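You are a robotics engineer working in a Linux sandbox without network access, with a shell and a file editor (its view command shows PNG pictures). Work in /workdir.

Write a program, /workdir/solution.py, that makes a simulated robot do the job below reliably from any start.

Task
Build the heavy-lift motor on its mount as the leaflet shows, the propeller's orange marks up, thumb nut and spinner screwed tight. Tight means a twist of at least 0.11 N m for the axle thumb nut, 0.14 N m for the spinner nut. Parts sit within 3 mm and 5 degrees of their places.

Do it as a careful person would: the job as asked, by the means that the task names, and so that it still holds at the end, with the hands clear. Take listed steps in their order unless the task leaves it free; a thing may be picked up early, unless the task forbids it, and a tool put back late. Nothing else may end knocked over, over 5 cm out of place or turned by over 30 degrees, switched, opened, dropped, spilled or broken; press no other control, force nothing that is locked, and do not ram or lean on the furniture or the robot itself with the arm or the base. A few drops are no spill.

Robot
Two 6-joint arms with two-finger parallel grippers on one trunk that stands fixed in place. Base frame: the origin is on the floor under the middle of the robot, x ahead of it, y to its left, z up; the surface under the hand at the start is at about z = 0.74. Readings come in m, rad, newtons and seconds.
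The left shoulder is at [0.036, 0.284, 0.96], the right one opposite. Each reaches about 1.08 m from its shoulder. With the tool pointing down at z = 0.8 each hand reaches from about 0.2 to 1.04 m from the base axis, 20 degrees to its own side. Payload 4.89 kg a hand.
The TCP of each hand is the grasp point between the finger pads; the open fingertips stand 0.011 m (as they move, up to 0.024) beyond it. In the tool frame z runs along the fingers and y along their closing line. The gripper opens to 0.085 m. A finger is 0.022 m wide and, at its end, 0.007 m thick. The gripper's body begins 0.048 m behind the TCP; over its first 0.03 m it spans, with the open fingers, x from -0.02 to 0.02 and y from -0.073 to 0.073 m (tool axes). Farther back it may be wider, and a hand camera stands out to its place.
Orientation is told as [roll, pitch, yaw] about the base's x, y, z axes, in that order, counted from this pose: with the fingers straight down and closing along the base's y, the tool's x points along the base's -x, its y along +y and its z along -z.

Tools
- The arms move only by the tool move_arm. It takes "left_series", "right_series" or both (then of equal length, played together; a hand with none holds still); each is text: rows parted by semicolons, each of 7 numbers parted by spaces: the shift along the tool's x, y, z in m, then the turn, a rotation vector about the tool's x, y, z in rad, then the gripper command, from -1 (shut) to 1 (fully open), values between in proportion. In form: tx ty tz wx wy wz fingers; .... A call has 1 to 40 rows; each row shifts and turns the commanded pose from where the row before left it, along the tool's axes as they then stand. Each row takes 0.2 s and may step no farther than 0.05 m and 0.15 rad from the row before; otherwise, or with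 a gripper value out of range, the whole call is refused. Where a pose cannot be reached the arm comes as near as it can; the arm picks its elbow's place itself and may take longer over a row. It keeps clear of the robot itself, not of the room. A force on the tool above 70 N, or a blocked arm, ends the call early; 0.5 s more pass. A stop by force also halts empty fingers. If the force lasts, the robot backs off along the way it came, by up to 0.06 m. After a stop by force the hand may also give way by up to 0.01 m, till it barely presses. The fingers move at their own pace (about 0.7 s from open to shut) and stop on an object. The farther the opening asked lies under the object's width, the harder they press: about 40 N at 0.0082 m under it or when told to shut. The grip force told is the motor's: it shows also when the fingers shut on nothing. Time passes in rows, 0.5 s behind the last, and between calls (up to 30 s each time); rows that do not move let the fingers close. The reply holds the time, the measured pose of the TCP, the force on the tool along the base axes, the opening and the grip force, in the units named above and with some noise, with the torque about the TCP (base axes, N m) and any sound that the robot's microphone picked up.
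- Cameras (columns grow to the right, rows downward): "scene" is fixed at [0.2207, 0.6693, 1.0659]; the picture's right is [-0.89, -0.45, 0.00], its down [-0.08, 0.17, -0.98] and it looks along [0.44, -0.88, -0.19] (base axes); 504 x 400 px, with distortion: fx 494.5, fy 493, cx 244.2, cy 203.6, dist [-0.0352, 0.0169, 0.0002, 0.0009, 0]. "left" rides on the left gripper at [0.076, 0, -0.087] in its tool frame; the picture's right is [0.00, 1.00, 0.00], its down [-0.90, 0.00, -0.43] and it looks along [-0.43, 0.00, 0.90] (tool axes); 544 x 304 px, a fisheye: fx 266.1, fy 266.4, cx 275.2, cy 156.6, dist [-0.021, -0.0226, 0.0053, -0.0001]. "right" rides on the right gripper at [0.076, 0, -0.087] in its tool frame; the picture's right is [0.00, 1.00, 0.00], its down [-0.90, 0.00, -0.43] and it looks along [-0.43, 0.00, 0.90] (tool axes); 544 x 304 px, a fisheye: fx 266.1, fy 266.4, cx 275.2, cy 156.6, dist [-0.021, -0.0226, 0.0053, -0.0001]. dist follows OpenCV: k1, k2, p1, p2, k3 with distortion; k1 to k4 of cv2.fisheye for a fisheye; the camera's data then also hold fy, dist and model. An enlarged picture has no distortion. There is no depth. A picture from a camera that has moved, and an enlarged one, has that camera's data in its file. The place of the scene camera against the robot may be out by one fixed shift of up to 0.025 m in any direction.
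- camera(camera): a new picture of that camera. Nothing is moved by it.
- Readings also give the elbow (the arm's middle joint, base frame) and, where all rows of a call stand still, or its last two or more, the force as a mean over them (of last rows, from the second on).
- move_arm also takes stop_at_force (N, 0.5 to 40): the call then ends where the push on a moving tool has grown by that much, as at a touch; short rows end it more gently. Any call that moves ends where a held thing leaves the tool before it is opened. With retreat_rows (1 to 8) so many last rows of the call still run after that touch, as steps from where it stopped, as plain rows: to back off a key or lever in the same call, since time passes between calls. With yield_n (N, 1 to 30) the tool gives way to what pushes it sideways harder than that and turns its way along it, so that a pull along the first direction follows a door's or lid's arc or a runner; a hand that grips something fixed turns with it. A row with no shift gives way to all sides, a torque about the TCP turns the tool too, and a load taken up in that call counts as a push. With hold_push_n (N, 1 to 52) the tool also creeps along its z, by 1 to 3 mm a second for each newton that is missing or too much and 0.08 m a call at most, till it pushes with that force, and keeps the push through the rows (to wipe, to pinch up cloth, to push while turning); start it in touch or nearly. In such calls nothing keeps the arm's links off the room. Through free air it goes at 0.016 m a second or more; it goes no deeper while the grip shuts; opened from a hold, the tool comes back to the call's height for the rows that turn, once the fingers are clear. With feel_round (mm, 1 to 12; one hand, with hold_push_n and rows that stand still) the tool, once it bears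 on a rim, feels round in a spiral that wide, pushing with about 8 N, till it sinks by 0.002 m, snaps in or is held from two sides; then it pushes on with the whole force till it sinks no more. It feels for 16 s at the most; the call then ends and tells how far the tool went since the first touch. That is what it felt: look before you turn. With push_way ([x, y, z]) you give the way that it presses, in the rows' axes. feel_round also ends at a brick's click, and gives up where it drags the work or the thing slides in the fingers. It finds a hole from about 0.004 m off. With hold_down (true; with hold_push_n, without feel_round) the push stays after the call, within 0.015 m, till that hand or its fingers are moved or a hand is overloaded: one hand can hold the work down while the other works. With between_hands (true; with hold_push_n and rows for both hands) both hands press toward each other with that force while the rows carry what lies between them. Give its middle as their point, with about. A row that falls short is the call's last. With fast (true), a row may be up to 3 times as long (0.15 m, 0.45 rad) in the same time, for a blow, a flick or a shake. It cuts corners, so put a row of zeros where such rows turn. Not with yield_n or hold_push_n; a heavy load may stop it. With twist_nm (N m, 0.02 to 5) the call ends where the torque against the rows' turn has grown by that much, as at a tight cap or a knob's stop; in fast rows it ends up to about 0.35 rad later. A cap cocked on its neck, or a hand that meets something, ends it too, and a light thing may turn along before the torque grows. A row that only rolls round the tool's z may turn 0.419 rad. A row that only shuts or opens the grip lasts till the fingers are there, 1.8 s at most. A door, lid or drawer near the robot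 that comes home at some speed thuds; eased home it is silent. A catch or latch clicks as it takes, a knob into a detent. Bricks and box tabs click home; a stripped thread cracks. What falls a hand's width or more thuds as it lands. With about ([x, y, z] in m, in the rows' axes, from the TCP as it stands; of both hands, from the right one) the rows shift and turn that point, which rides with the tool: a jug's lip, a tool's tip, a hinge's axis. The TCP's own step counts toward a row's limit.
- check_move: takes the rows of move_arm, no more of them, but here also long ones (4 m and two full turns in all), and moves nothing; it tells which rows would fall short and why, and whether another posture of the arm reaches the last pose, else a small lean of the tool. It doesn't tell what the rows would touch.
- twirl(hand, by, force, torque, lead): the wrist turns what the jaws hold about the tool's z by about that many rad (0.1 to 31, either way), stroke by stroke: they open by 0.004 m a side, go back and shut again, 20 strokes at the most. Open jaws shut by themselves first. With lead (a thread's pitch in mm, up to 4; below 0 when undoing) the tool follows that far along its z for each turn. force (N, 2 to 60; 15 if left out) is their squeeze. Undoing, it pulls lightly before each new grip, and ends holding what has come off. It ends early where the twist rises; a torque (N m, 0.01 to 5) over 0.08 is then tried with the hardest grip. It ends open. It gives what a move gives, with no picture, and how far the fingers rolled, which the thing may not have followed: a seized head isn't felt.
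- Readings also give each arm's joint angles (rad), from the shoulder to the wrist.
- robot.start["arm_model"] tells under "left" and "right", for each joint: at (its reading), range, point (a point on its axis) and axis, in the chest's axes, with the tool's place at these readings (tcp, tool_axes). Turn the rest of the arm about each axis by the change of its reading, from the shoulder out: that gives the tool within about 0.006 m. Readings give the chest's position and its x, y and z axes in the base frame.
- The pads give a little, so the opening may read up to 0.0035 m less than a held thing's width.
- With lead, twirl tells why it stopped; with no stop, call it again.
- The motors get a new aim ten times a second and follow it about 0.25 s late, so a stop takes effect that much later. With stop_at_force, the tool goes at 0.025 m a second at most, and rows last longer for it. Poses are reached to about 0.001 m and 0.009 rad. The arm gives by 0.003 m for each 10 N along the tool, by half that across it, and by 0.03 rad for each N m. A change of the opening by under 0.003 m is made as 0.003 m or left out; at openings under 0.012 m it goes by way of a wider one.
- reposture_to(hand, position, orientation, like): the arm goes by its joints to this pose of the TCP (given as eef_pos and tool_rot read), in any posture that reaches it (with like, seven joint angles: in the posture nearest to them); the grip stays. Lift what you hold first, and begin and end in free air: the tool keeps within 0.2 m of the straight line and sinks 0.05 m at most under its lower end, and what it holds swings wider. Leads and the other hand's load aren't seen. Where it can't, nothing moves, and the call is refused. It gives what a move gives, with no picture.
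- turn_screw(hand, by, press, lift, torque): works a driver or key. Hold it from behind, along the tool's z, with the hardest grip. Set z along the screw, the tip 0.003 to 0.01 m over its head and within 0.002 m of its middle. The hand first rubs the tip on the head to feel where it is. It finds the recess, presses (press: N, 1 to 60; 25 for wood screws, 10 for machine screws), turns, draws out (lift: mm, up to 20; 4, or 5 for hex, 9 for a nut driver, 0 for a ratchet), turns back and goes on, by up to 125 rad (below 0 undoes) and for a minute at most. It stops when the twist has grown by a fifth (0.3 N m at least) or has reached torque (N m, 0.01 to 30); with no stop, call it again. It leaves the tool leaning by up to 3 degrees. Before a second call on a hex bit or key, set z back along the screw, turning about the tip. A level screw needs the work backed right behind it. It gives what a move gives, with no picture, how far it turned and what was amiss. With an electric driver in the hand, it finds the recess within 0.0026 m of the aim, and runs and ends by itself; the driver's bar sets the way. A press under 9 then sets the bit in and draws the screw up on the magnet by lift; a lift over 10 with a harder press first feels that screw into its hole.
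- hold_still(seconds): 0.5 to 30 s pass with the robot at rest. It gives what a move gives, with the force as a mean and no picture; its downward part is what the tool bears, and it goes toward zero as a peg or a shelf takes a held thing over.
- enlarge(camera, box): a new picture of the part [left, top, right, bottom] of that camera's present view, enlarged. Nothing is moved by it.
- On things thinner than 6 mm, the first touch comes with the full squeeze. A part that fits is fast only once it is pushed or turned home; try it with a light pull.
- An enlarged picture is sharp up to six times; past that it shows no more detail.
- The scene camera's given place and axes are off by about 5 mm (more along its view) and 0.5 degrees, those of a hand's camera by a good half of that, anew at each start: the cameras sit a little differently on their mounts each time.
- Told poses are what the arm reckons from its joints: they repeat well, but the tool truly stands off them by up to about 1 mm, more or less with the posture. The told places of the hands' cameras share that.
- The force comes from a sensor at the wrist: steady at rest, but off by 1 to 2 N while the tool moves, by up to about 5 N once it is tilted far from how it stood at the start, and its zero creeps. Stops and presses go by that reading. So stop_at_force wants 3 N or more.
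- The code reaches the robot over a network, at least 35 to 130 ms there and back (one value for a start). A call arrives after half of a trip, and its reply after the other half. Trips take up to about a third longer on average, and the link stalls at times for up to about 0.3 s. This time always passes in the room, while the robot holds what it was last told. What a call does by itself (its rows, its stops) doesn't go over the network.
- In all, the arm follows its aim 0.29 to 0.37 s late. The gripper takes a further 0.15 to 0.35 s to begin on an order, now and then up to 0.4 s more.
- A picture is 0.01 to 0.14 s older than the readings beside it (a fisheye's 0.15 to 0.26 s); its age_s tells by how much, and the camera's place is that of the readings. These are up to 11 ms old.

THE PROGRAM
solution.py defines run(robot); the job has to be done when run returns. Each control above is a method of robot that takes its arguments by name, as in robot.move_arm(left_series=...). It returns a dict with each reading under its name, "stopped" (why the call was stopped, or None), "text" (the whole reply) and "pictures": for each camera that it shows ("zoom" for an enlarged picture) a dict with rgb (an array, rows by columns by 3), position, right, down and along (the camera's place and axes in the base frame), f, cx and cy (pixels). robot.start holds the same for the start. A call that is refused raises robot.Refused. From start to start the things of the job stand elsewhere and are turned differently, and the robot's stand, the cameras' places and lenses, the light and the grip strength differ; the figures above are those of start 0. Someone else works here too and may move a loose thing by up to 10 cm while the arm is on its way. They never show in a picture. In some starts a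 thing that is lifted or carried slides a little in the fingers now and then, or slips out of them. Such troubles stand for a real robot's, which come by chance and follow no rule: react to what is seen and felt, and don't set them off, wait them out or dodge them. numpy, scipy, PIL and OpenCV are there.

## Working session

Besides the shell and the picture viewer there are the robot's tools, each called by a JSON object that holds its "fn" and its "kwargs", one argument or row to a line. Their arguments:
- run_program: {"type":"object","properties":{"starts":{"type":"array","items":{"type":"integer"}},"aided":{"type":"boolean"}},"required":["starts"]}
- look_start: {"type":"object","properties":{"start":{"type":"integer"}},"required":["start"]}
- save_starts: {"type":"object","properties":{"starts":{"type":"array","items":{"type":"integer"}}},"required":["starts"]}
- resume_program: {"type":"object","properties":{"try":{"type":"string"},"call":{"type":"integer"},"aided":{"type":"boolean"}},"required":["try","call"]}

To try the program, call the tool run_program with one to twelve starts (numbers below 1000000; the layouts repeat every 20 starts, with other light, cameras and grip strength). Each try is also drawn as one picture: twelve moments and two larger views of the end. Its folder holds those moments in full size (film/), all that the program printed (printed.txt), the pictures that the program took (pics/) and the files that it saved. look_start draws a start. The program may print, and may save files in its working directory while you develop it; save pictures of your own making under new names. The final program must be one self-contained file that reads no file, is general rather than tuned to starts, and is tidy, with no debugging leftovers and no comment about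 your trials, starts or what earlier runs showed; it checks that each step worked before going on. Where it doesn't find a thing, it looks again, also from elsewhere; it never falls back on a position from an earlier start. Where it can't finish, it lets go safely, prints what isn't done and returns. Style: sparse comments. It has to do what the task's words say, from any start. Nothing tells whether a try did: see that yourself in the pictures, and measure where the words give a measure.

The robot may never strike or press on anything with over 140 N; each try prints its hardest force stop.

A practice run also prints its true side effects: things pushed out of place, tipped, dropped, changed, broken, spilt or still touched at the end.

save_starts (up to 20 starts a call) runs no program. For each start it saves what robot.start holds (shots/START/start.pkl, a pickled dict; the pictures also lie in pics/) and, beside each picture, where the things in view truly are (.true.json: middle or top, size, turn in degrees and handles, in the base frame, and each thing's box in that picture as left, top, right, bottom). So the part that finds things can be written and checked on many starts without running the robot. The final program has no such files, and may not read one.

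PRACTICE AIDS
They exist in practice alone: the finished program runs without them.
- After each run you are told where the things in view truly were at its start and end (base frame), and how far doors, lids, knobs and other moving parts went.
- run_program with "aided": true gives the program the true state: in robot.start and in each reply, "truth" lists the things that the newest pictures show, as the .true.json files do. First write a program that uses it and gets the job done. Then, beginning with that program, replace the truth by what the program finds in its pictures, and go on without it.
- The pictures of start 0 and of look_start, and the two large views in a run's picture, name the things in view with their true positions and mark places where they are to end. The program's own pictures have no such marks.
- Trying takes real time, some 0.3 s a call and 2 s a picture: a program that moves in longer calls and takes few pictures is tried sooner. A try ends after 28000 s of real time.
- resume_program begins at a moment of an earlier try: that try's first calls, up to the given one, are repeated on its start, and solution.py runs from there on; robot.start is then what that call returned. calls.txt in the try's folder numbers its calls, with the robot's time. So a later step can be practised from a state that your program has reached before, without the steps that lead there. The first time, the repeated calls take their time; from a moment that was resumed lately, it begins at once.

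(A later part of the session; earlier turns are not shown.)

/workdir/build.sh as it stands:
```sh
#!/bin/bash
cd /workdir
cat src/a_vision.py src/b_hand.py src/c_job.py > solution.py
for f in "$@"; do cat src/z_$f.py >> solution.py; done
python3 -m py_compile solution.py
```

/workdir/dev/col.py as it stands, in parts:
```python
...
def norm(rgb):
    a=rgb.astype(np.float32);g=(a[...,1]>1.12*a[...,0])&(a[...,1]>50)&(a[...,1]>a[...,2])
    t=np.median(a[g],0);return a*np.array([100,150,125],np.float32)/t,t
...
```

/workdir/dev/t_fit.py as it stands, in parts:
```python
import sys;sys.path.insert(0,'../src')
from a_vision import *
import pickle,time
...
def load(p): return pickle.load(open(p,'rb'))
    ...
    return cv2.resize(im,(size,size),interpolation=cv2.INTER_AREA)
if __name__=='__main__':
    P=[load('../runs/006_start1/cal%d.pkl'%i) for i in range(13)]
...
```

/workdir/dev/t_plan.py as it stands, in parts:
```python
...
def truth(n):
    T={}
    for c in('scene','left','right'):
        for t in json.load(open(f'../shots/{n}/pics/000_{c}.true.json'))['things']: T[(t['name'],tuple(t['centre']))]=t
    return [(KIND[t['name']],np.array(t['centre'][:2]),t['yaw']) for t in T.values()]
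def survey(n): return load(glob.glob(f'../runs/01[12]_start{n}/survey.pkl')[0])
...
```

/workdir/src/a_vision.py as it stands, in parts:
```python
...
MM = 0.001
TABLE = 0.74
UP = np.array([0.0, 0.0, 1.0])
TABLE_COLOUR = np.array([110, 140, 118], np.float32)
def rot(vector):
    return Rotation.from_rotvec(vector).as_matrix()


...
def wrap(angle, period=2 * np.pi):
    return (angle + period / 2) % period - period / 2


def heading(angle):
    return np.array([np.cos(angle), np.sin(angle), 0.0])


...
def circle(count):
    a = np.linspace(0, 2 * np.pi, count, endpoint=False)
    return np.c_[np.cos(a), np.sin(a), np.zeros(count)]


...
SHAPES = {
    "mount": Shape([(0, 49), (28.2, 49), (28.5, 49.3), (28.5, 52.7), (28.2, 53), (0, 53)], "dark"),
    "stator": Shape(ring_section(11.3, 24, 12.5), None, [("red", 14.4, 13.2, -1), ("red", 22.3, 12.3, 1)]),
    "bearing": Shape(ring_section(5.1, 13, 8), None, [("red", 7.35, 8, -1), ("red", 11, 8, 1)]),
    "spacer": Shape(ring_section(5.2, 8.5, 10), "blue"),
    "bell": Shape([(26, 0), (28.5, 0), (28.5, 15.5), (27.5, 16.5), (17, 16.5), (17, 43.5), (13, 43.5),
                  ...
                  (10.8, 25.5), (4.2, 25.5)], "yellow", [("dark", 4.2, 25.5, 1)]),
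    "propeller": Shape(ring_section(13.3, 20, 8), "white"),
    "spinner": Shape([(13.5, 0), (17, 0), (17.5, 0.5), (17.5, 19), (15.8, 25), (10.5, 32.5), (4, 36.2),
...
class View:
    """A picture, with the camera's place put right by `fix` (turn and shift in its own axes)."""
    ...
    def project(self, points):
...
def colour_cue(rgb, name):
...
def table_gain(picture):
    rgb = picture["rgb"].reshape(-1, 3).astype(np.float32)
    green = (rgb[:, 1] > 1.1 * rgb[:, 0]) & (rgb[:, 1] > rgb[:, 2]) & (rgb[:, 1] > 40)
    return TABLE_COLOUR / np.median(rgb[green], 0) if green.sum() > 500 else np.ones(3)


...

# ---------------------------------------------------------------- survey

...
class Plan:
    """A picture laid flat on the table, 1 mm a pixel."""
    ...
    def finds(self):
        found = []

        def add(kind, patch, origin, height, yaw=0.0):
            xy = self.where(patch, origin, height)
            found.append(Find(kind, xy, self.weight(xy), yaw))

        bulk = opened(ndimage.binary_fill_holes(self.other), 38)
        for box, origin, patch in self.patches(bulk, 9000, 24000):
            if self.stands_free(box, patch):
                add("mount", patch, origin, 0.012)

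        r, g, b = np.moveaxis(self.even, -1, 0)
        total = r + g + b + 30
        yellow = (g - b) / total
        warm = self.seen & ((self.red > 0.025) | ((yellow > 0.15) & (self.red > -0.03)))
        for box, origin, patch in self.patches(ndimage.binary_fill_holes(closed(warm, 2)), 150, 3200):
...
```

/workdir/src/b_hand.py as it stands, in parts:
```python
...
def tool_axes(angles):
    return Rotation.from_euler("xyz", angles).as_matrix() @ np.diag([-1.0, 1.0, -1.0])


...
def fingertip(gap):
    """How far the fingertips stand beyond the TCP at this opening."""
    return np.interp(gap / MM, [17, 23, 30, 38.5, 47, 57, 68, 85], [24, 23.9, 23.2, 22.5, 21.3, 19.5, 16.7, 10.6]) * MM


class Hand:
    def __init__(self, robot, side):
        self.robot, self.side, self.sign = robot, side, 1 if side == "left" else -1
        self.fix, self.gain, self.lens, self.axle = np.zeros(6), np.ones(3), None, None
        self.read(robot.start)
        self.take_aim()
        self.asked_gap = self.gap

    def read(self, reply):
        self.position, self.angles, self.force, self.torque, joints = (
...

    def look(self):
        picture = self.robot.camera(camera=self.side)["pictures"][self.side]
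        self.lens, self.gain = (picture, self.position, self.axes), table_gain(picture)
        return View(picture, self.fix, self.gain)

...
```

```bash
cd /workdir && sed -i 's/self.patches(bulk, 9000, 24000)/self.patches(bulk, 7500, 24000)/' src/a_vision.py && cd dev && cat > t_reach.py <<'EOF'
from t_plan import *
M={}
for n in range(20):
    F=[]
    for side,pic,pos,axes in survey(n):
        F+=[f for f in Plan(View(pic,np.zeros(6),table_gain(pic)),(0.65,-0.05)).finds() if f.kind=='mount']
    m=max(F,key=lambda f:f.weight).xy;M[n]=m
    d=lambda p:(np.linalg.norm(p-[0.06,0.42]),np.linalg.norm(p-[0.06,-0.42]))
    print(n,m.round(3).tolist(),len(F),'L %.2f R %.2f |'%d(m),' '.join('%s %.2f/%.2f'%(k[:4],*d(p)) for k,p,_ in truth(n) if k!='leaflet' and max(d(p))>0.84))
pickle.dump(M,open('mounts.pkl','wb'))
EOF
python3 t_reach.py
```

```text
0 [0.625, -0.019] 4 L 0.72 R 0.69 | bear 0.74/0.95 prop 0.93/0.51 nut 0.66/0.85 spin 0.86/0.68
1 [0.623, -0.136] 4 L 0.79 R 0.63 | stat 0.93/0.74 bear 0.68/0.88 prop 1.09/0.76
2 [0.623, -0.133] 4 L 0.79 R 0.63 | prop 0.97/0.58 spin 0.95/0.74
3 [0.669, 0.023] 2 L 0.73 R 0.75 | stat 0.66/0.96 bear 0.64/0.86 spac 0.73/0.90 bell 1.01/0.74 prop 0.98/0.63
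4 [0.674, 0.019] 2 L 0.73 R 0.75 | prop 0.88/0.85 spin 0.86/0.77
5 [0.623, -0.085] 4 L 0.76 R 0.66 | spac 0.75/0.86 bear 0.93/0.70 prop 1.02/0.61 spin 0.90/0.77
6 [0.671, -0.02] 2 L 0.75 R 0.73 | stat 0.71/1.00 bear 0.67/0.90 prop 1.01/0.75 spin 0.97/0.64
7 [0.673, -0.08] 2 L 0.79 R 0.70 | bear 0.88/0.82 bell 0.94/0.70 prop 0.95/0.48 nut 0.86/0.85 spin 1.01/0.78
8 [0.719, -0.023] 2 L 0.79 R 0.77 | stat 0.90/0.73 bear 0.62/0.86 spac 0.82/1.00 bear 0.92/0.84 prop 1.07/0.68 nut 0.88/0.97 spin 0.84/0.61
9 [0.674, -0.025] 2 L 0.76 R 0.73 | prop 0.99/0.63 nut 0.85/0.71 spin 0.91/0.81
10 [0.622, -0.02] 4 L 0.71 R 0.69 | bear 0.73/0.95 bear 0.50/0.86 bell 0.88/0.73 prop 1.02/0.69
11 [0.619, 0.02] 4 L 0.69 R 0.71 | stat 0.59/0.86 bear 0.78/0.84 prop 0.85/0.66
12 [0.625, -0.089] 4 L 0.76 R 0.65 | stat 0.87/0.60 bear 0.65/0.86 prop 1.01/0.58 nut 0.78/0.85 spin 0.97/0.70
13 [0.627, -0.131] 4 L 0.79 R 0.64 | prop 0.90/0.62 nut 0.66/0.84 spin 1.12/0.72
14 [0.668, -0.085] 2 L 0.79 R 0.69 | stat 0.84/0.65 bear 0.64/0.85 prop 1.07/0.62 spin 0.96/0.71
15 [0.621, 0.076] 3 L 0.66 R 0.75 | bear 0.55/0.88 prop 0.73/0.87
16 [0.673, 0.022] 2 L 0.73 R 0.76 | stat 0.56/0.88 bear 0.76/0.86 spac 0.72/0.90 bear 0.96/0.83 bell 0.91/0.61 nut 0.73/0.99
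17 [0.723, -0.086] 2 L 0.83 R 0.74 | stat 0.98/0.80 bear 0.79/0.98 bell 0.98/0.70 prop 1.11/0.67 spin 0.87/0.68
18 [0.673, -0.087] 2 L 0.80 R 0.70 | spac 0.91/0.84 bear 0.67/0.92 prop 1.02/0.51 nut 0.91/0.66 spin 0.94/0.78
19 [0.673, 0.021] 2 L 0.73 R 0.75 | stat 0.71/0.90 bear 0.63/0.99 prop 1.00/0.63 nut 0.66/0.93
```

```bash
cd /workdir && python3 - <<'EOF'
s=open('src/a_vision.py').read()
i=s.index('# ---------------------------------------------------------------- survey')
open('src/a_vision.py','w').write(s[:i].rstrip()+'\n')
open('src/b_table.py','w').write('''

# ---------------------------------------------------------------- the table

PLATE = np.array([0.09, 0.12])
LEAFLET_WIDTH, LEAFLET_DEPTH, LEAFLET_HEIGHT = 0.42, 0.16, 0.265
BLADE = 0.127


@dataclass(eq=False)
class Find:
    kind: str
    xy: np.ndarray
    weight: float = 1.0
    yaw: float = 0.0


def smooth(a):
    small = cv2.GaussianBlur(cv2.resize(a, None, fx=0.1, fy=0.1, interpolation=cv2.INTER_AREA), (0, 0), 4)
    return cv2.resize(small, a.shape[::-1])


def grow(mask, radius):
    return cv2.distanceTransform((~mask).astype(np.uint8), cv2.DIST_L2, 5) <= radius


def opened(mask, radius):
    return grow(~grow(~mask, radius), radius)


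def closed(mask, radius):
    return ~grow(~grow(mask, radius), radius)


def grid(xs, ys):
    return np.stack(np.meshgrid(xs, ys, indexing="ij"), -1).reshape(-1, 2)


def turned(points, yaw):
    return points @ rot(UP * yaw)[:2, :2].T


class Plan:
    """A wide picture laid flat on the table, 1 mm a pixel. `hidden` are solids to leave out."""
    CORNER, SIZE, HEIGHT = np.array([0.22, -0.7]), (860, 1300), 0.006

    def __init__(self, view, hidden):
        self.view, picture = view, view.picture
        xy = self.CORNER + grid(*map(np.arange, self.SIZE)) * MM
        uv = view.project(np.c_[xy, np.full(len(xy), TABLE + self.HEIGHT)]).astype(np.float32).reshape(*self.SIZE, 2)
        v, u = np.indices(picture["rgb"].shape[:2])
        usable = (np.hypot(u - picture["cx"], v - picture["cy"]) < 0.95 * picture["f"]).astype(np.uint8)
        for points in hidden:
            cv2.fillConvexPoly(usable, cv2.convexHull(view.project(points).round().astype(np.int32)), 0)
        self.seen = cv2.remap(cv2.erode(usable, np.ones((5, 5))), uv, None, cv2.INTER_NEAREST) > 0
        rgb = cv2.remap(np.float32(picture["rgb"] * view.gain), uv, None, cv2.INTER_LINEAR, None, cv2.BORDER_REPLICATE)
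        green = self.seen & (colour_cue(rgb, "red") < -0.04)
        table = np.dstack([smooth(rgb[..., i] * green) + 1e-3 * TABLE_COLOUR[i] for i in range(3)])
        self.rgb = rgb * TABLE_COLOUR / table * (smooth(green.astype(np.float32))[..., None] + 1e-3)
        self.red = colour_cue(self.rgb, "red")
        self.light = self.rgb.sum(2) / TABLE_COLOUR.sum()
        self.other = self.seen & ((self.red > -0.038) | (self.light < 0.35))
        self.bare = self.seen & ~self.other

    @classmethod
    def sample(cls, mask, xy):
        at = np.moveaxis((xy - cls.CORNER) / MM, -1, 0)
        return ndimage.map_coordinates(mask.view(np.uint8), at, order=0).astype(float)

    def is_bare(self, xy):
        return self.sample(self.bare, xy + grid(*[np.linspace(-0.016, 0.016, 9)] * 2)).mean() > 0.97

    def patches(self, mask, least, most):
        labels, _ = ndimage.label(mask)
        for i, box in enumerate(ndimage.find_objects(labels), 1):
            if least <= (labels[box] == i).sum() <= most:
                box = tuple(slice(max(s.start - 20, 0), s.stop + 20) for s in box)
                yield box, labels[box] == i

    def free_patches(self, mask, least, most):
        """Patches that are seen whole, with the table around them."""
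        for box, patch in self.patches(mask, least, most):
            around = grow(patch, 16) & ~grow(patch, 9)
            whole = self.seen[box][grow(patch, 3) & ~patch].mean() > 0.85
            if whole and self.bare[box][around].mean() > 0.4:
                yield box, patch

    def find(self, kind, box, patch, height):
        xy = self.CORNER + (np.argwhere(patch).mean(0) + [box[0].start, box[1].start]) * MM
        eye = self.view.eye
        slope = (xy - eye[:2]) / (eye[2] - TABLE - self.HEIGHT)
        return Find(kind, eye[:2] + slope * (eye[2] - TABLE - height), 1 / (0.1 + slope @ slope) ** 2)

    def finds(self):
        filled = ndimage.binary_fill_holes(self.other)
        found = [self.find("mount", *p, 0.012) for p in self.free_patches(opened(filled, 34), 7500, 20000)]

        r, g, b = np.moveaxis(self.rgb, -1, 0)
        yellow = (g - b) / (r + g + b + 30)
        warm = self.seen & ((self.red > 0.025) | ((yellow > 0.15) & (self.red > -0.03)))
        for box, patch in self.free_patches(ndimage.binary_fill_holes(closed(warm, 2)), 150, 3200):
            inner = patch & warm[box]
            if np.median(self.red[box][inner]) > 0.27 and patch.sum() > 600:
                found.append(self.find("spinner", box, patch, 0.017))
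            elif np.median((yellow - self.red)[box][inner]) > 0.07:
                found.append(self.find("nut", box, patch, 0.016))
            elif patch.sum() > 1000:
                found.append(self.find("stator", box, patch, 0.012))
            elif np.median(yellow[box][inner]) < 0.06:
                found.append(self.find("bearing", box, patch, 0.008))

        blue = self.seen & (colour_cue(self.rgb, "blue") > 0.09)
        found += [self.find("spacer", *p, 0.006) for p in self.free_patches(blue, 100, 800)]

        dark = closed(self.other & (self.light < 0.75) & ~warm, 3)
        for box, patch in self.free_patches(opened(ndimage.binary_fill_holes(dark), 20), 2000, 7000):
            if warm[box][patch].mean() < 0.1:
                found.append(self.find("bell", box, patch, 0.012))

        white = self.other & (self.light > 0.85) & (self.red < 0.03)
        for box, patch in self.patches(filled & self.bare, 150, 750):
            hub = self.find("propeller", box, patch, 0.004)
            ring = hub.xy + 0.017 * circle(36)[:, :2]
            if self.sample(white, ring).mean() > 0.5:
                blades = grid(np.r_[-0.11:-0.03:0.004, 0.03:0.11:0.004], np.linspace(-0.012, 0.012, 7))
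                yaws = np.radians(np.arange(-90, 90))
                at = hub.xy + np.array([turned(blades, yaw) for yaw in yaws])
                share = self.sample(white, at).sum(1) / np.maximum(self.sample(self.seen, at).sum(1), len(blades) / 2)
                hub.yaw = yaws[ndimage.uniform_filter1d(share, 7, mode="wrap").argmax()]
                if share.max() > 0.5 and share.mean() < 0.4:
                    found.append(hub)
        return found

    def plate_yaw(self, axle):
        yaws = np.radians(np.arange(-90, 90))
        inside = grid(*(np.linspace(-size / 2, size / 2, 30) for size in PLATE))
        cover = np.array([self.sample(self.other, axle + turned(inside, yaw)).mean() for yaw in yaws])
        return yaws[ndimage.gaussian_filter1d(cover, 3, mode="wrap").argmax()]


def find_leaflet(plans):
    """The middle of the leaflet's front edge, and the way in which it leans back."""
    paper = np.any([plan.other for plan in plans], 0) & ~np.any([plan.bare for plan in plans], 0)
    bare = np.any([plan.bare for plan in plans], 0)
    xs, ys = np.arange(0.5, 1.1, 0.003), np.arange(-0.7, 0.7, 0.003)
    best = Find("leaflet", None, 0.0)
    for yaw in np.radians(np.arange(-30, 31)):
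        at = turned(grid(xs, ys), yaw).reshape(len(xs), -1, 2)
        edge = np.roll(Plan.sample(paper, at), -4, 0) * np.roll(Plan.sample(bare, at), 4, 0)
        score = ndimage.gaussian_filter(ndimage.uniform_filter(edge, (7, round(LEAFLET_WIDTH / 0.003))), (1, 8))
        if score.max() > best.weight:
            best = Find("leaflet", at.reshape(-1, 2)[score.argmax()], score.max(), yaw)
    return best if best.weight > 0.45 else None


def surface(find, base=0.0):
    """Points on the upper side of a thing."""
    if find.kind == "leaflet":
        xy = grid(np.arange(0, LEAFLET_DEPTH + 0.05, 0.01), np.linspace(-1, 1, 45) * (LEAFLET_WIDTH / 2 + 0.01))
        points = np.c_[xy, LEAFLET_HEIGHT * np.minimum(xy[:, 0] / LEAFLET_DEPTH + 0.03, 1)]
    elif find.kind == "mount":
        plate = grid(*(np.linspace(-size / 2, size / 2, 21) for size in PLATE))
        points = np.vstack([np.c_[plate, np.full(len(plate), 0.016)], circle(40) * 0.04 + UP * 0.053,
                            circle(20) * 0.011 + UP * 0.069, circle(12) * 0.005 + UP * 0.105])
    else:
        points = np.vstack([circle(24) * r + UP * z for r, z in SHAPES[find.kind].section * MM])
    if find.kind == "propeller":
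        blades = grid(np.linspace(-BLADE, BLADE, 44), np.linspace(-0.014, 0.014, 5))
        points = np.vstack([points, np.c_[blades, np.full(len(blades), 0.011)]])
    return np.c_[find.xy + turned(points[:, :2], find.yaw), TABLE + base + points[:, 2]]


class Table:
    """What is known to stand on the table."""

    def __init__(self):
        self.mount, self.leaflet, self.loose, self.built = None, None, [], []

    def note(self, plans):
        self.loose = [find for find in self.loose if not any(plan.is_bare(find.xy) for plan in plans)]
        for find in self.loose:
            find.weight = min(find.weight, 10)
        for new in sorted((find for plan in plans for find in plan.finds()), key=lambda find: -find.weight):
            old = [find for find in self.loose if find.kind == new.kind
                   and np.linalg.norm(find.xy - new.xy) < 0.018 + SHAPES[new.kind].radius]
            if not old:
                self.loose.append(new)
            elif new.weight > old[0].weight:
                old[0].xy, old[0].yaw, old[0].weight = new.xy, new.yaw, new.weight

    def best(self, kind):
        return max((find for find in self.loose if find.kind == kind), key=lambda find: find.weight, default=None)

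    def forget(self, find):
        self.loose = [other for other in self.loose if other is not find]

    def stack(self):
        return [surface(find, seat) for find, seat in self.built]

    def obstacles(self, but=None):
        things = [find for find in (self.mount, self.leaflet, *self.loose) if find and find is not but]
        return np.vstack([np.empty((0, 3)), *map(surface, things), *self.stack()])
''')
s=open('src/b_hand.py').read()
s=s.replace('''class Hand:
''','''def hand_boxes(gap):
    """The hand as boxes in its own axes: from and to in x and in y, and how far down each reaches."""
    tip, side = fingertip(gap), gap / 2
    return np.array([(-0.011, 0.011, side, side + 0.0135, tip),
                     (-0.011, 0.011, -side - 0.0135, -side, tip),
                     (-0.015, 0.015, -side - 0.034, side + 0.034, tip - 0.038),
                     (-0.02, 0.02, -0.075, 0.075, -0.046),
                     (-0.056, 0.038, -0.038, 0.038, -0.082),
                     (0, 0.1, -0.017, 0.017, -0.084)])


def box_distances(points, boxes, xy, yaw):
    """How far each point lies beside each box of a hand that points down."""
    x, y = ((points[:, :2] - xy) @ tool_axes([0, 0, yaw])[:2, :2]).T[..., None]
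    return np.hypot(x - x.clip(boxes[:, 0], boxes[:, 1]), y - y.clip(boxes[:, 2], boxes[:, 3]))


class Hand:
''')
s=s.replace('''    def look(self):''','''    def solids(self):
        """The fingers and their links, each as points."""
        edges = [(box, grid(box[:2], np.linspace(*box[2:4], 9))) for box in hand_boxes(self.gap)[:4]]
        return [self.position + np.array([(*xy, box[4] - back) for xy in edge for back in (0, 0.04)]) @ self.axes.T
                for box, edge in edges]

    def look(self):''')
open('src/c_hand.py','w').write(s)
EOF
rm src/b_hand.py; mv src/c_job.py src/d_job.py
sed -i 's#cat src/a_vision.py src/b_hand.py src/c_job.py#cat src/a_vision.py src/b_table.py src/c_hand.py src/d_job.py#' build.sh
./build.sh; cd dev; sed -i "s#sys.path.insert(0,'../src')#sys.path.insert(0,'..')#; s/from a_vision import/from solution import/" t_fit.py
cat > t_plan.py <<'EOF'
from t_fit import *
import json,glob,sys
KIND={'wound stator':'stator','ball bearing':'bearing','bearing spacer':'spacer','rotor bell':'bell','two-blade propeller':'propeller','axle thumb nut':'nut','spinner nut':'spinner','leaflet':'leaflet'}
def truth(n):
    T={}
    for c in('scene','left','right'):
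        for t in json.load(open(f'../shots/{n}/pics/000_{c}.true.json'))['things']: T[(t['name'],tuple(t['centre']))]=t
    return [(KIND[t['name']],np.array(t['centre'][:2]),t['yaw']) for t in T.values()]
def survey(n): return load(glob.glob(f'../runs/01[12]_start{n}/survey.pkl')[0])
def solids(pos,axes,gap):
    h=Hand.__new__(Hand);h.position,h.axes,h.gap=pos,axes,gap;return h.solids()
def show(P,F):
    im=(P.rgb[...,::-1]*P.seen[...,None]).clip(0,255).astype(np.uint8).copy()
    for f in F:
        q=((f.xy-P.CORNER)/MM).astype(int);cv2.circle(im,(q[1],q[0]),30,(255,0,255),2);cv2.putText(im,f.kind,(q[1]+20,q[0]),0,.9,(0,255,255),2)
    return cv2.resize(im,None,fx=.5,fy=.5,interpolation=cv2.INTER_AREA)
if __name__=='__main__':
  for n in map(int,sys.argv[1:]) if sys.argv[1:] else range(20):
    T=truth(n);I=[];cnt=[[] for t in T];false=[];mounts=[];t0=time.time();PP=[]
    for side,pic,pos,axes in survey(n):
        v=View(pic,np.zeros(6),table_gain(pic));P=Plan(v,solids(pos,axes,0));F=P.finds();PP.append(P)
        for f in F:
            if f.kind=='mount': mounts.append(P.plate_yaw(f.xy));continue
            d=[np.linalg.norm(t[1]-f.xy)+(t[0]!=f.kind) for t in T];i=int(np.argmin(d))
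            if d[i]<0.025: cnt[i].append(int(d[i]*1000))
            else: false.append((f.kind,np.round(f.xy,3).tolist()))
            if f.kind=='propeller' and abs(wrap(np.degrees(f.yaw)-T[i][2],180))>4: false.append(('yaw',np.degrees(f.yaw),T[i][2]))
        I.append(show(P,F))
    cv2.imwrite(f'/tmp/plan{n}.png',np.vstack([np.hstack(I[:2]),np.hstack(I[2:])]))
    t1=time.time();l=find_leaflet(PP);lt=[t for t in T if t[0]=='leaflet']
    ls=None if l is None else ('%.2f'%l.weight,(np.round((l.xy+0.096*heading(l.yaw)[:2]-lt[0][1])*1000).tolist(),round(np.degrees(l.yaw)-90-lt[0][2])) if lt else '')
    print(n,' '.join(f'{t[0][:4]}{c}' for t,c in zip(T,cnt) if t[0]!='leaflet').replace(', ',','),'F',false,'M',np.degrees(mounts),ls,'%.1fs %.1fs'%(t1-t0,time.time()-t1))
EOF
python3 t_plan.py
```

```text
0 stat[3,7,1,6] bear[16,0,13] spac[10,1,8] bear[2,12,11] bell[17,3,18] prop[4,3] nut[14,2,10] spin[1,0,7] F [('bell', [0.649, -0.049])] M [ 7. -5.  1. -2.] ('0.90', '') 2.4s 1.0s
1 stat[6,6] bear[6,5,5] spac[5,4,2] bear[5,6,5,6] bell[5] prop[9,9] nut[2] spin[4,7,3,6] F [('bearing', [0.663, -0.134])] M [ 1.  2. -1.] ('0.91', ([1.0, -2.0], 0)) 2.3s 1.0s
2 stat[9,1,11,2] bear[2,7,2] spac[6,2] bear[6,1,7,1] bell[6,6,1] prop[2,2] nut[9,1] spin[8,3] F [('bearing', [0.657, -0.143]), ('bearing', [0.662, -0.13])] M [ 3.  0. -1.] ('0.90', ([-5.0, -1.0], 0)) 2.1s 0.9s
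3 stat[0,4,0] bear[1,4,0] spac[1,3,0] bear[3,0,4,1] bell[] prop[0] nut[0,3,2] spin[4,1,4,1] F [('bell', [0.231, -0.137]), ('bell', [0.443, -0.673]), ('bell', [0.704, 0.047]), ('bearing', [0.711, 0.02])] M [-2.  0. -1.] ('0.91', ([-1.0, 7.0], 0)) 2.1s 1.0s
4 stat[3,1,3] bear[2,1,3] spac[4,1] bear[4,2,1,2] bell[] prop[5,2] nut[7,1,3,5] spin[2,4] F [('bell', [0.232, -0.134]), ('bearing', [0.715, 0.019])] M [-1.  0. -1.] ('0.91', '') 2.2s 0.9s
5 stat[0,2,0,1] bear[1,4,0,3] spac[5,1,3] bear[1,1,3] bell[7,10] prop[3] nut[3,1,1] spin[2,5] F [] M [  2. -12.   2.   0.] ('0.91', '') 1.8s 0.6s
6 stat[14,3,14] bear[13,2,13] spac[3,7,1,6] bear[3,9,1,9] bell[7] prop[3] nut[10,2,9] spin[5,4,4] F [('bell', [0.232, -0.138]), ('bearing', [0.711, -0.031])] M [1. 0.] ('0.91', '') 1.6s 0.8s
7 stat[6,5,1] bear[7,4,5,3] spac[6,1,5,2] bear[6,1] bell[7,0] prop[3,3] nut[5,5] spin[6] F [('bearing', [0.709, -0.086]), ('bearing', [0.715, -0.077])] M [4. 1. 1.] ('0.89', '') 1.7s 0.9s
8 stat[5,3,4] bear[5,2,5] spac[5] bear[4,5] bell[12,5] prop[3] nut[5] spin[8,6,4] F [('bearing', [0.761, -0.027])] M [ 13.  13. -13.   6.  -4.] ('0.91', '') 1.7s 0.6s
9 stat[4,4] bear[4,4,3,3] spac[4,2,4] bear[4,4,4,4] bell[] prop[5] nut[7,7,5] spin[3,5] F [('bell', [0.232, -0.138]), ('bearing', [0.715, -0.036])] M [-62.   1.   0.] ('0.91', '') 1.5s 0.6s
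10 stat[3,4] bear[2,3,4] spac[2,1,3,4] bear[3,4,3] bell[5,5,2] prop[3] nut[1,3,3,5] spin[3,3,1,3] F [('bearing', [0.66, -0.024])] M [ 3. -3.  2.  0.] ('0.92', '') 1.5s 0.6s
11 stat[6,6,5] bear[5,5,6,4] spac[5,6,3] bear[5,3] bell[7,2] prop[7,3] nut[7,6] spin[7,2,7,2] F [('bearing', [0.658, 0.015])] M [ 1.  0. -1.] ('0.91', '') 1.6s 0.6s
12 stat[5,6,5] bear[1,13,2,11] spac[12,2,9] bear[16,1,13] bell[2] prop[5,3] nut[14,3,9] spin[5,4,6] F [('bearing', [0.663, -0.085])] M [ 2. -8.  1. -1. 27.] ('0.91', '') 1.6s 0.7s
13 stat[2,0,2,2] bear[1,1,1] spac[2,1,2] bear[1,1,1,2] bell[4,0] prop[3,1] nut[1,2,2] spin[4,1,3] F [('bell', [0.632, -0.164]), ('bearing', [0.665, -0.129])] M [3. 0. 0.] ('0.90', '') 2.2s 1.0s
14 stat[1,2,4] bear[1,10,0,5] spac[12,2,7] bear[15,1,10] bell[0] prop[5] nut[3,6] spin[0,0,7] F [('bearing', [0.714, -0.085]), ('bearing', [0.708, -0.082])] M [2. 1. 0.] ('0.91', '') 2.2s 1.0s
15 stat[4,0] bear[4,2,4] spac[1,4,1] bear[5,1,5,2] bell[3,9,3] prop[4,1] nut[0,5,0] spin[8,3,7,4] F [] M [-3.  1. 25.  0.] ('0.91', ([-3.0, 5.0], 0)) 2.2s 1.0s
16 stat[1,10,0] bear[13,1,8] spac[9,1,8] bear[2,8] bell[6,5,7] prop[4,2,7] nut[8,2,7] spin[3,10,2,8] F [('bell', [0.232, -0.134]), ('propeller', [0.7, -0.019]), ('yaw', np.float64(-72.0), -98.0)] M [5. 0. 4.] ('0.87', '') 1.7s 0.6s
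17 stat[2,1] bear[4] spac[3,2,2] bear[0,3,3,2] bell[1] prop[1] nut[2,4,2] spin[3,4,2] F [] M [-15.   4.   2.] ('0.91', '') 1.5s 0.7s
18 stat[5,6,5,5] bear[5,6] spac[4,6] bear[10,7,9] bell[5,4,4] prop[4,2] nut[3,4,2] spin[2,7] F [('bell', [0.233, -0.134]), ('bearing', [0.712, -0.088]), ('bearing', [0.713, -0.084])] M [1. 1. 0.] ('0.91', '') 1.6s 0.6s
19 stat[3,2,2] bear[4,3] spac[2,2,0,0] bear[2,2] bell[2,2,2,2] prop[5] nut[3,1,2] spin[4,0,3] F [('bell', [0.233, -0.135]), ('bell', [0.442, -0.675]), ('bell', [0.706, 0.044]), ('bearing', [0.713, 0.02])] M [-3.  0. -1.] ('0.91', '') 1.6s 0.7s
```

```bash
cd /workdir/dev && cat > t_dark.py <<'EOF'
from t_plan import *
I=[]
for n in (3,4,9,1,12,14,0):
    c=[t for t in truth(n) if t[0]=='bell'][0][1];row=[]
    for side,pic,pos,axes in survey(n):
        P=Plan(View(pic,np.zeros(6),table_gain(pic)),solids(pos,axes,0));q=((c-P.CORNER)/MM).astype(int)
        b=(slice(q[0]-75,q[0]+75),slice(q[1]-75,q[1]+75))
        row+=[(P.rgb[...,::-1]*P.seen[...,None])[b].clip(0,255).astype(np.uint8),np.dstack([P.other,P.light<0.5,P.light<0.75])[b].astype(np.uint8)*255]
    I.append(np.hstack(row))
cv2.imwrite('v.png',np.vstack(I))
EOF
python3 t_dark.py
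```

```text
(no output)
```

View /workdir/dev/v.png

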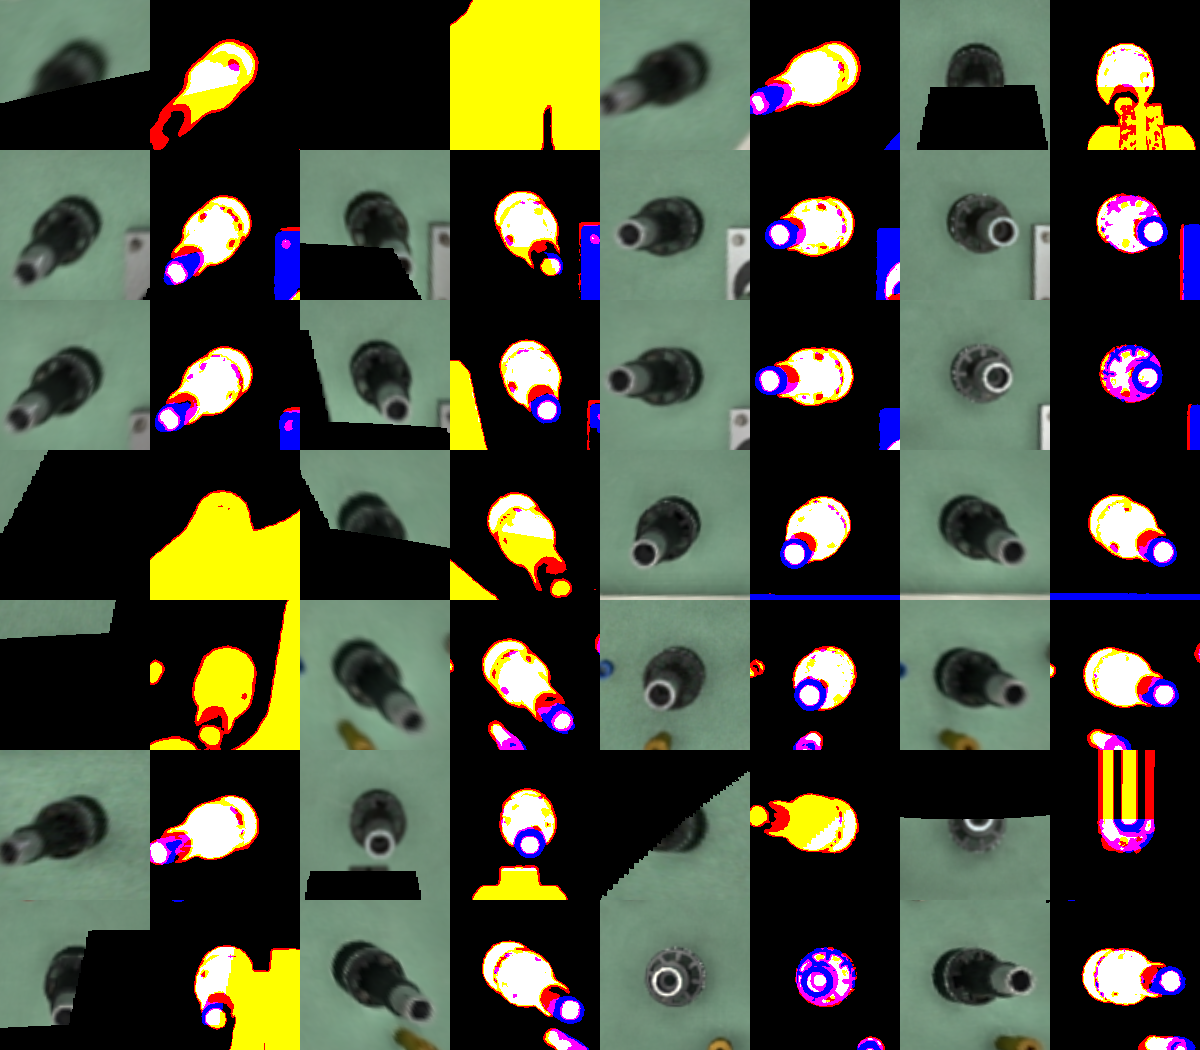

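```bash
cd /workdir && python3 - <<'EOF'
s=open('src/b_table.py').read()
s=s.replace('''        dark = closed(self.other & (self.light < 0.75) & ~warm, 3)
        for box, patch in self.free_patches(opened(ndimage.binary_fill_holes(dark), 20), 2000, 7000):
            if warm[box][patch].mean() < 0.1:
''','''        dark = closed((self.other | self.seen & (self.light < 0.55)) & ~warm, 3)
        for box, patch in self.free_patches(opened(ndimage.binary_fill_holes(dark), 21), 1700, 4500):
            if warm[box][patch].mean() < 0.1 and np.median(self.light[box][patch]) < 0.8:
''')
s=s.replace("CORNER, SIZE, HEIGHT = np.array([0.22, -0.7]), (860, 1300), 0.006","CORNER, SIZE, HEIGHT = np.array([0.26, -0.65]), (820, 1250), 0.006")
s=s.replace("""            whole = self.seen[box][grow(patch, 3) & ~patch].mean() > 0.85
""","""            whole = self.seen[box][grow(patch, 3) & ~patch].mean() > 0.85 and not patch[[0, -1]].any()
""")
open('src/b_table.py','w').write(s)
EOF
./build.sh; cd dev; python3 t_plan.py | sed -E 's/stat.*(bell\[[0-9,]*\] prop\[[0-9,]*\]).* F /\1 F /; s/ M .*//'
```

```text
0 bell[16,0,12] prop[4,3] F []
1 bell[5,5] prop[9,9] F [('bearing', [0.663, -0.134])]
2 bell[5,6,1] prop[2,2] F [('bearing', [0.657, -0.143]), ('bearing', [0.662, -0.13])]
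3 bell[4] prop[0] F [('bearing', [0.711, 0.02])]
4 bell[6,11,3,3] prop[5,2] F [('bearing', [0.715, 0.019])]
5 bell[3,10,2] prop[3] F []
6 bell[3,6] prop[3] F [('bearing', [0.711, -0.031])]
7 bell[8,5,0] prop[3,3] F [('bearing', [0.709, -0.086]), ('bearing', [0.715, -0.077])]
8 bell[5,15,3,4] prop[3] F [('bearing', [0.761, -0.027])]
9 bell[6,5,5,4] prop[5] F [('bearing', [0.715, -0.036])]
10 bell[4,1,1] prop[3] F [('bearing', [0.66, -0.024])]
11 bell[6,3,7,2] prop[7,3] F [('bearing', [0.658, 0.015])]
12 bell[18,0,11] prop[5,3] F [('bearing', [0.663, -0.085])]
13 bell[1,0] prop[3,1] F [('bearing', [0.665, -0.129])]
14 bell[0,7] prop[5] F [('bearing', [0.714, -0.085]), ('bearing', [0.708, -0.082])]
15 bell[8,8,2] prop[4,1] F []
16 bell[4,4,7] prop[4,2,7] F [('propeller', [0.7, -0.019]), ('yaw', np.float64(-72.0), -98.0)]
17 bell[6,5,1] prop[1] F []
18 bell[5,15,2,2] prop[4,2] F [('bearing', [0.712, -0.088]), ('bearing', [0.713, -0.084])]
19 bell[2,2,0,2] prop[5] F [('bearing', [0.713, 0.02])]
```

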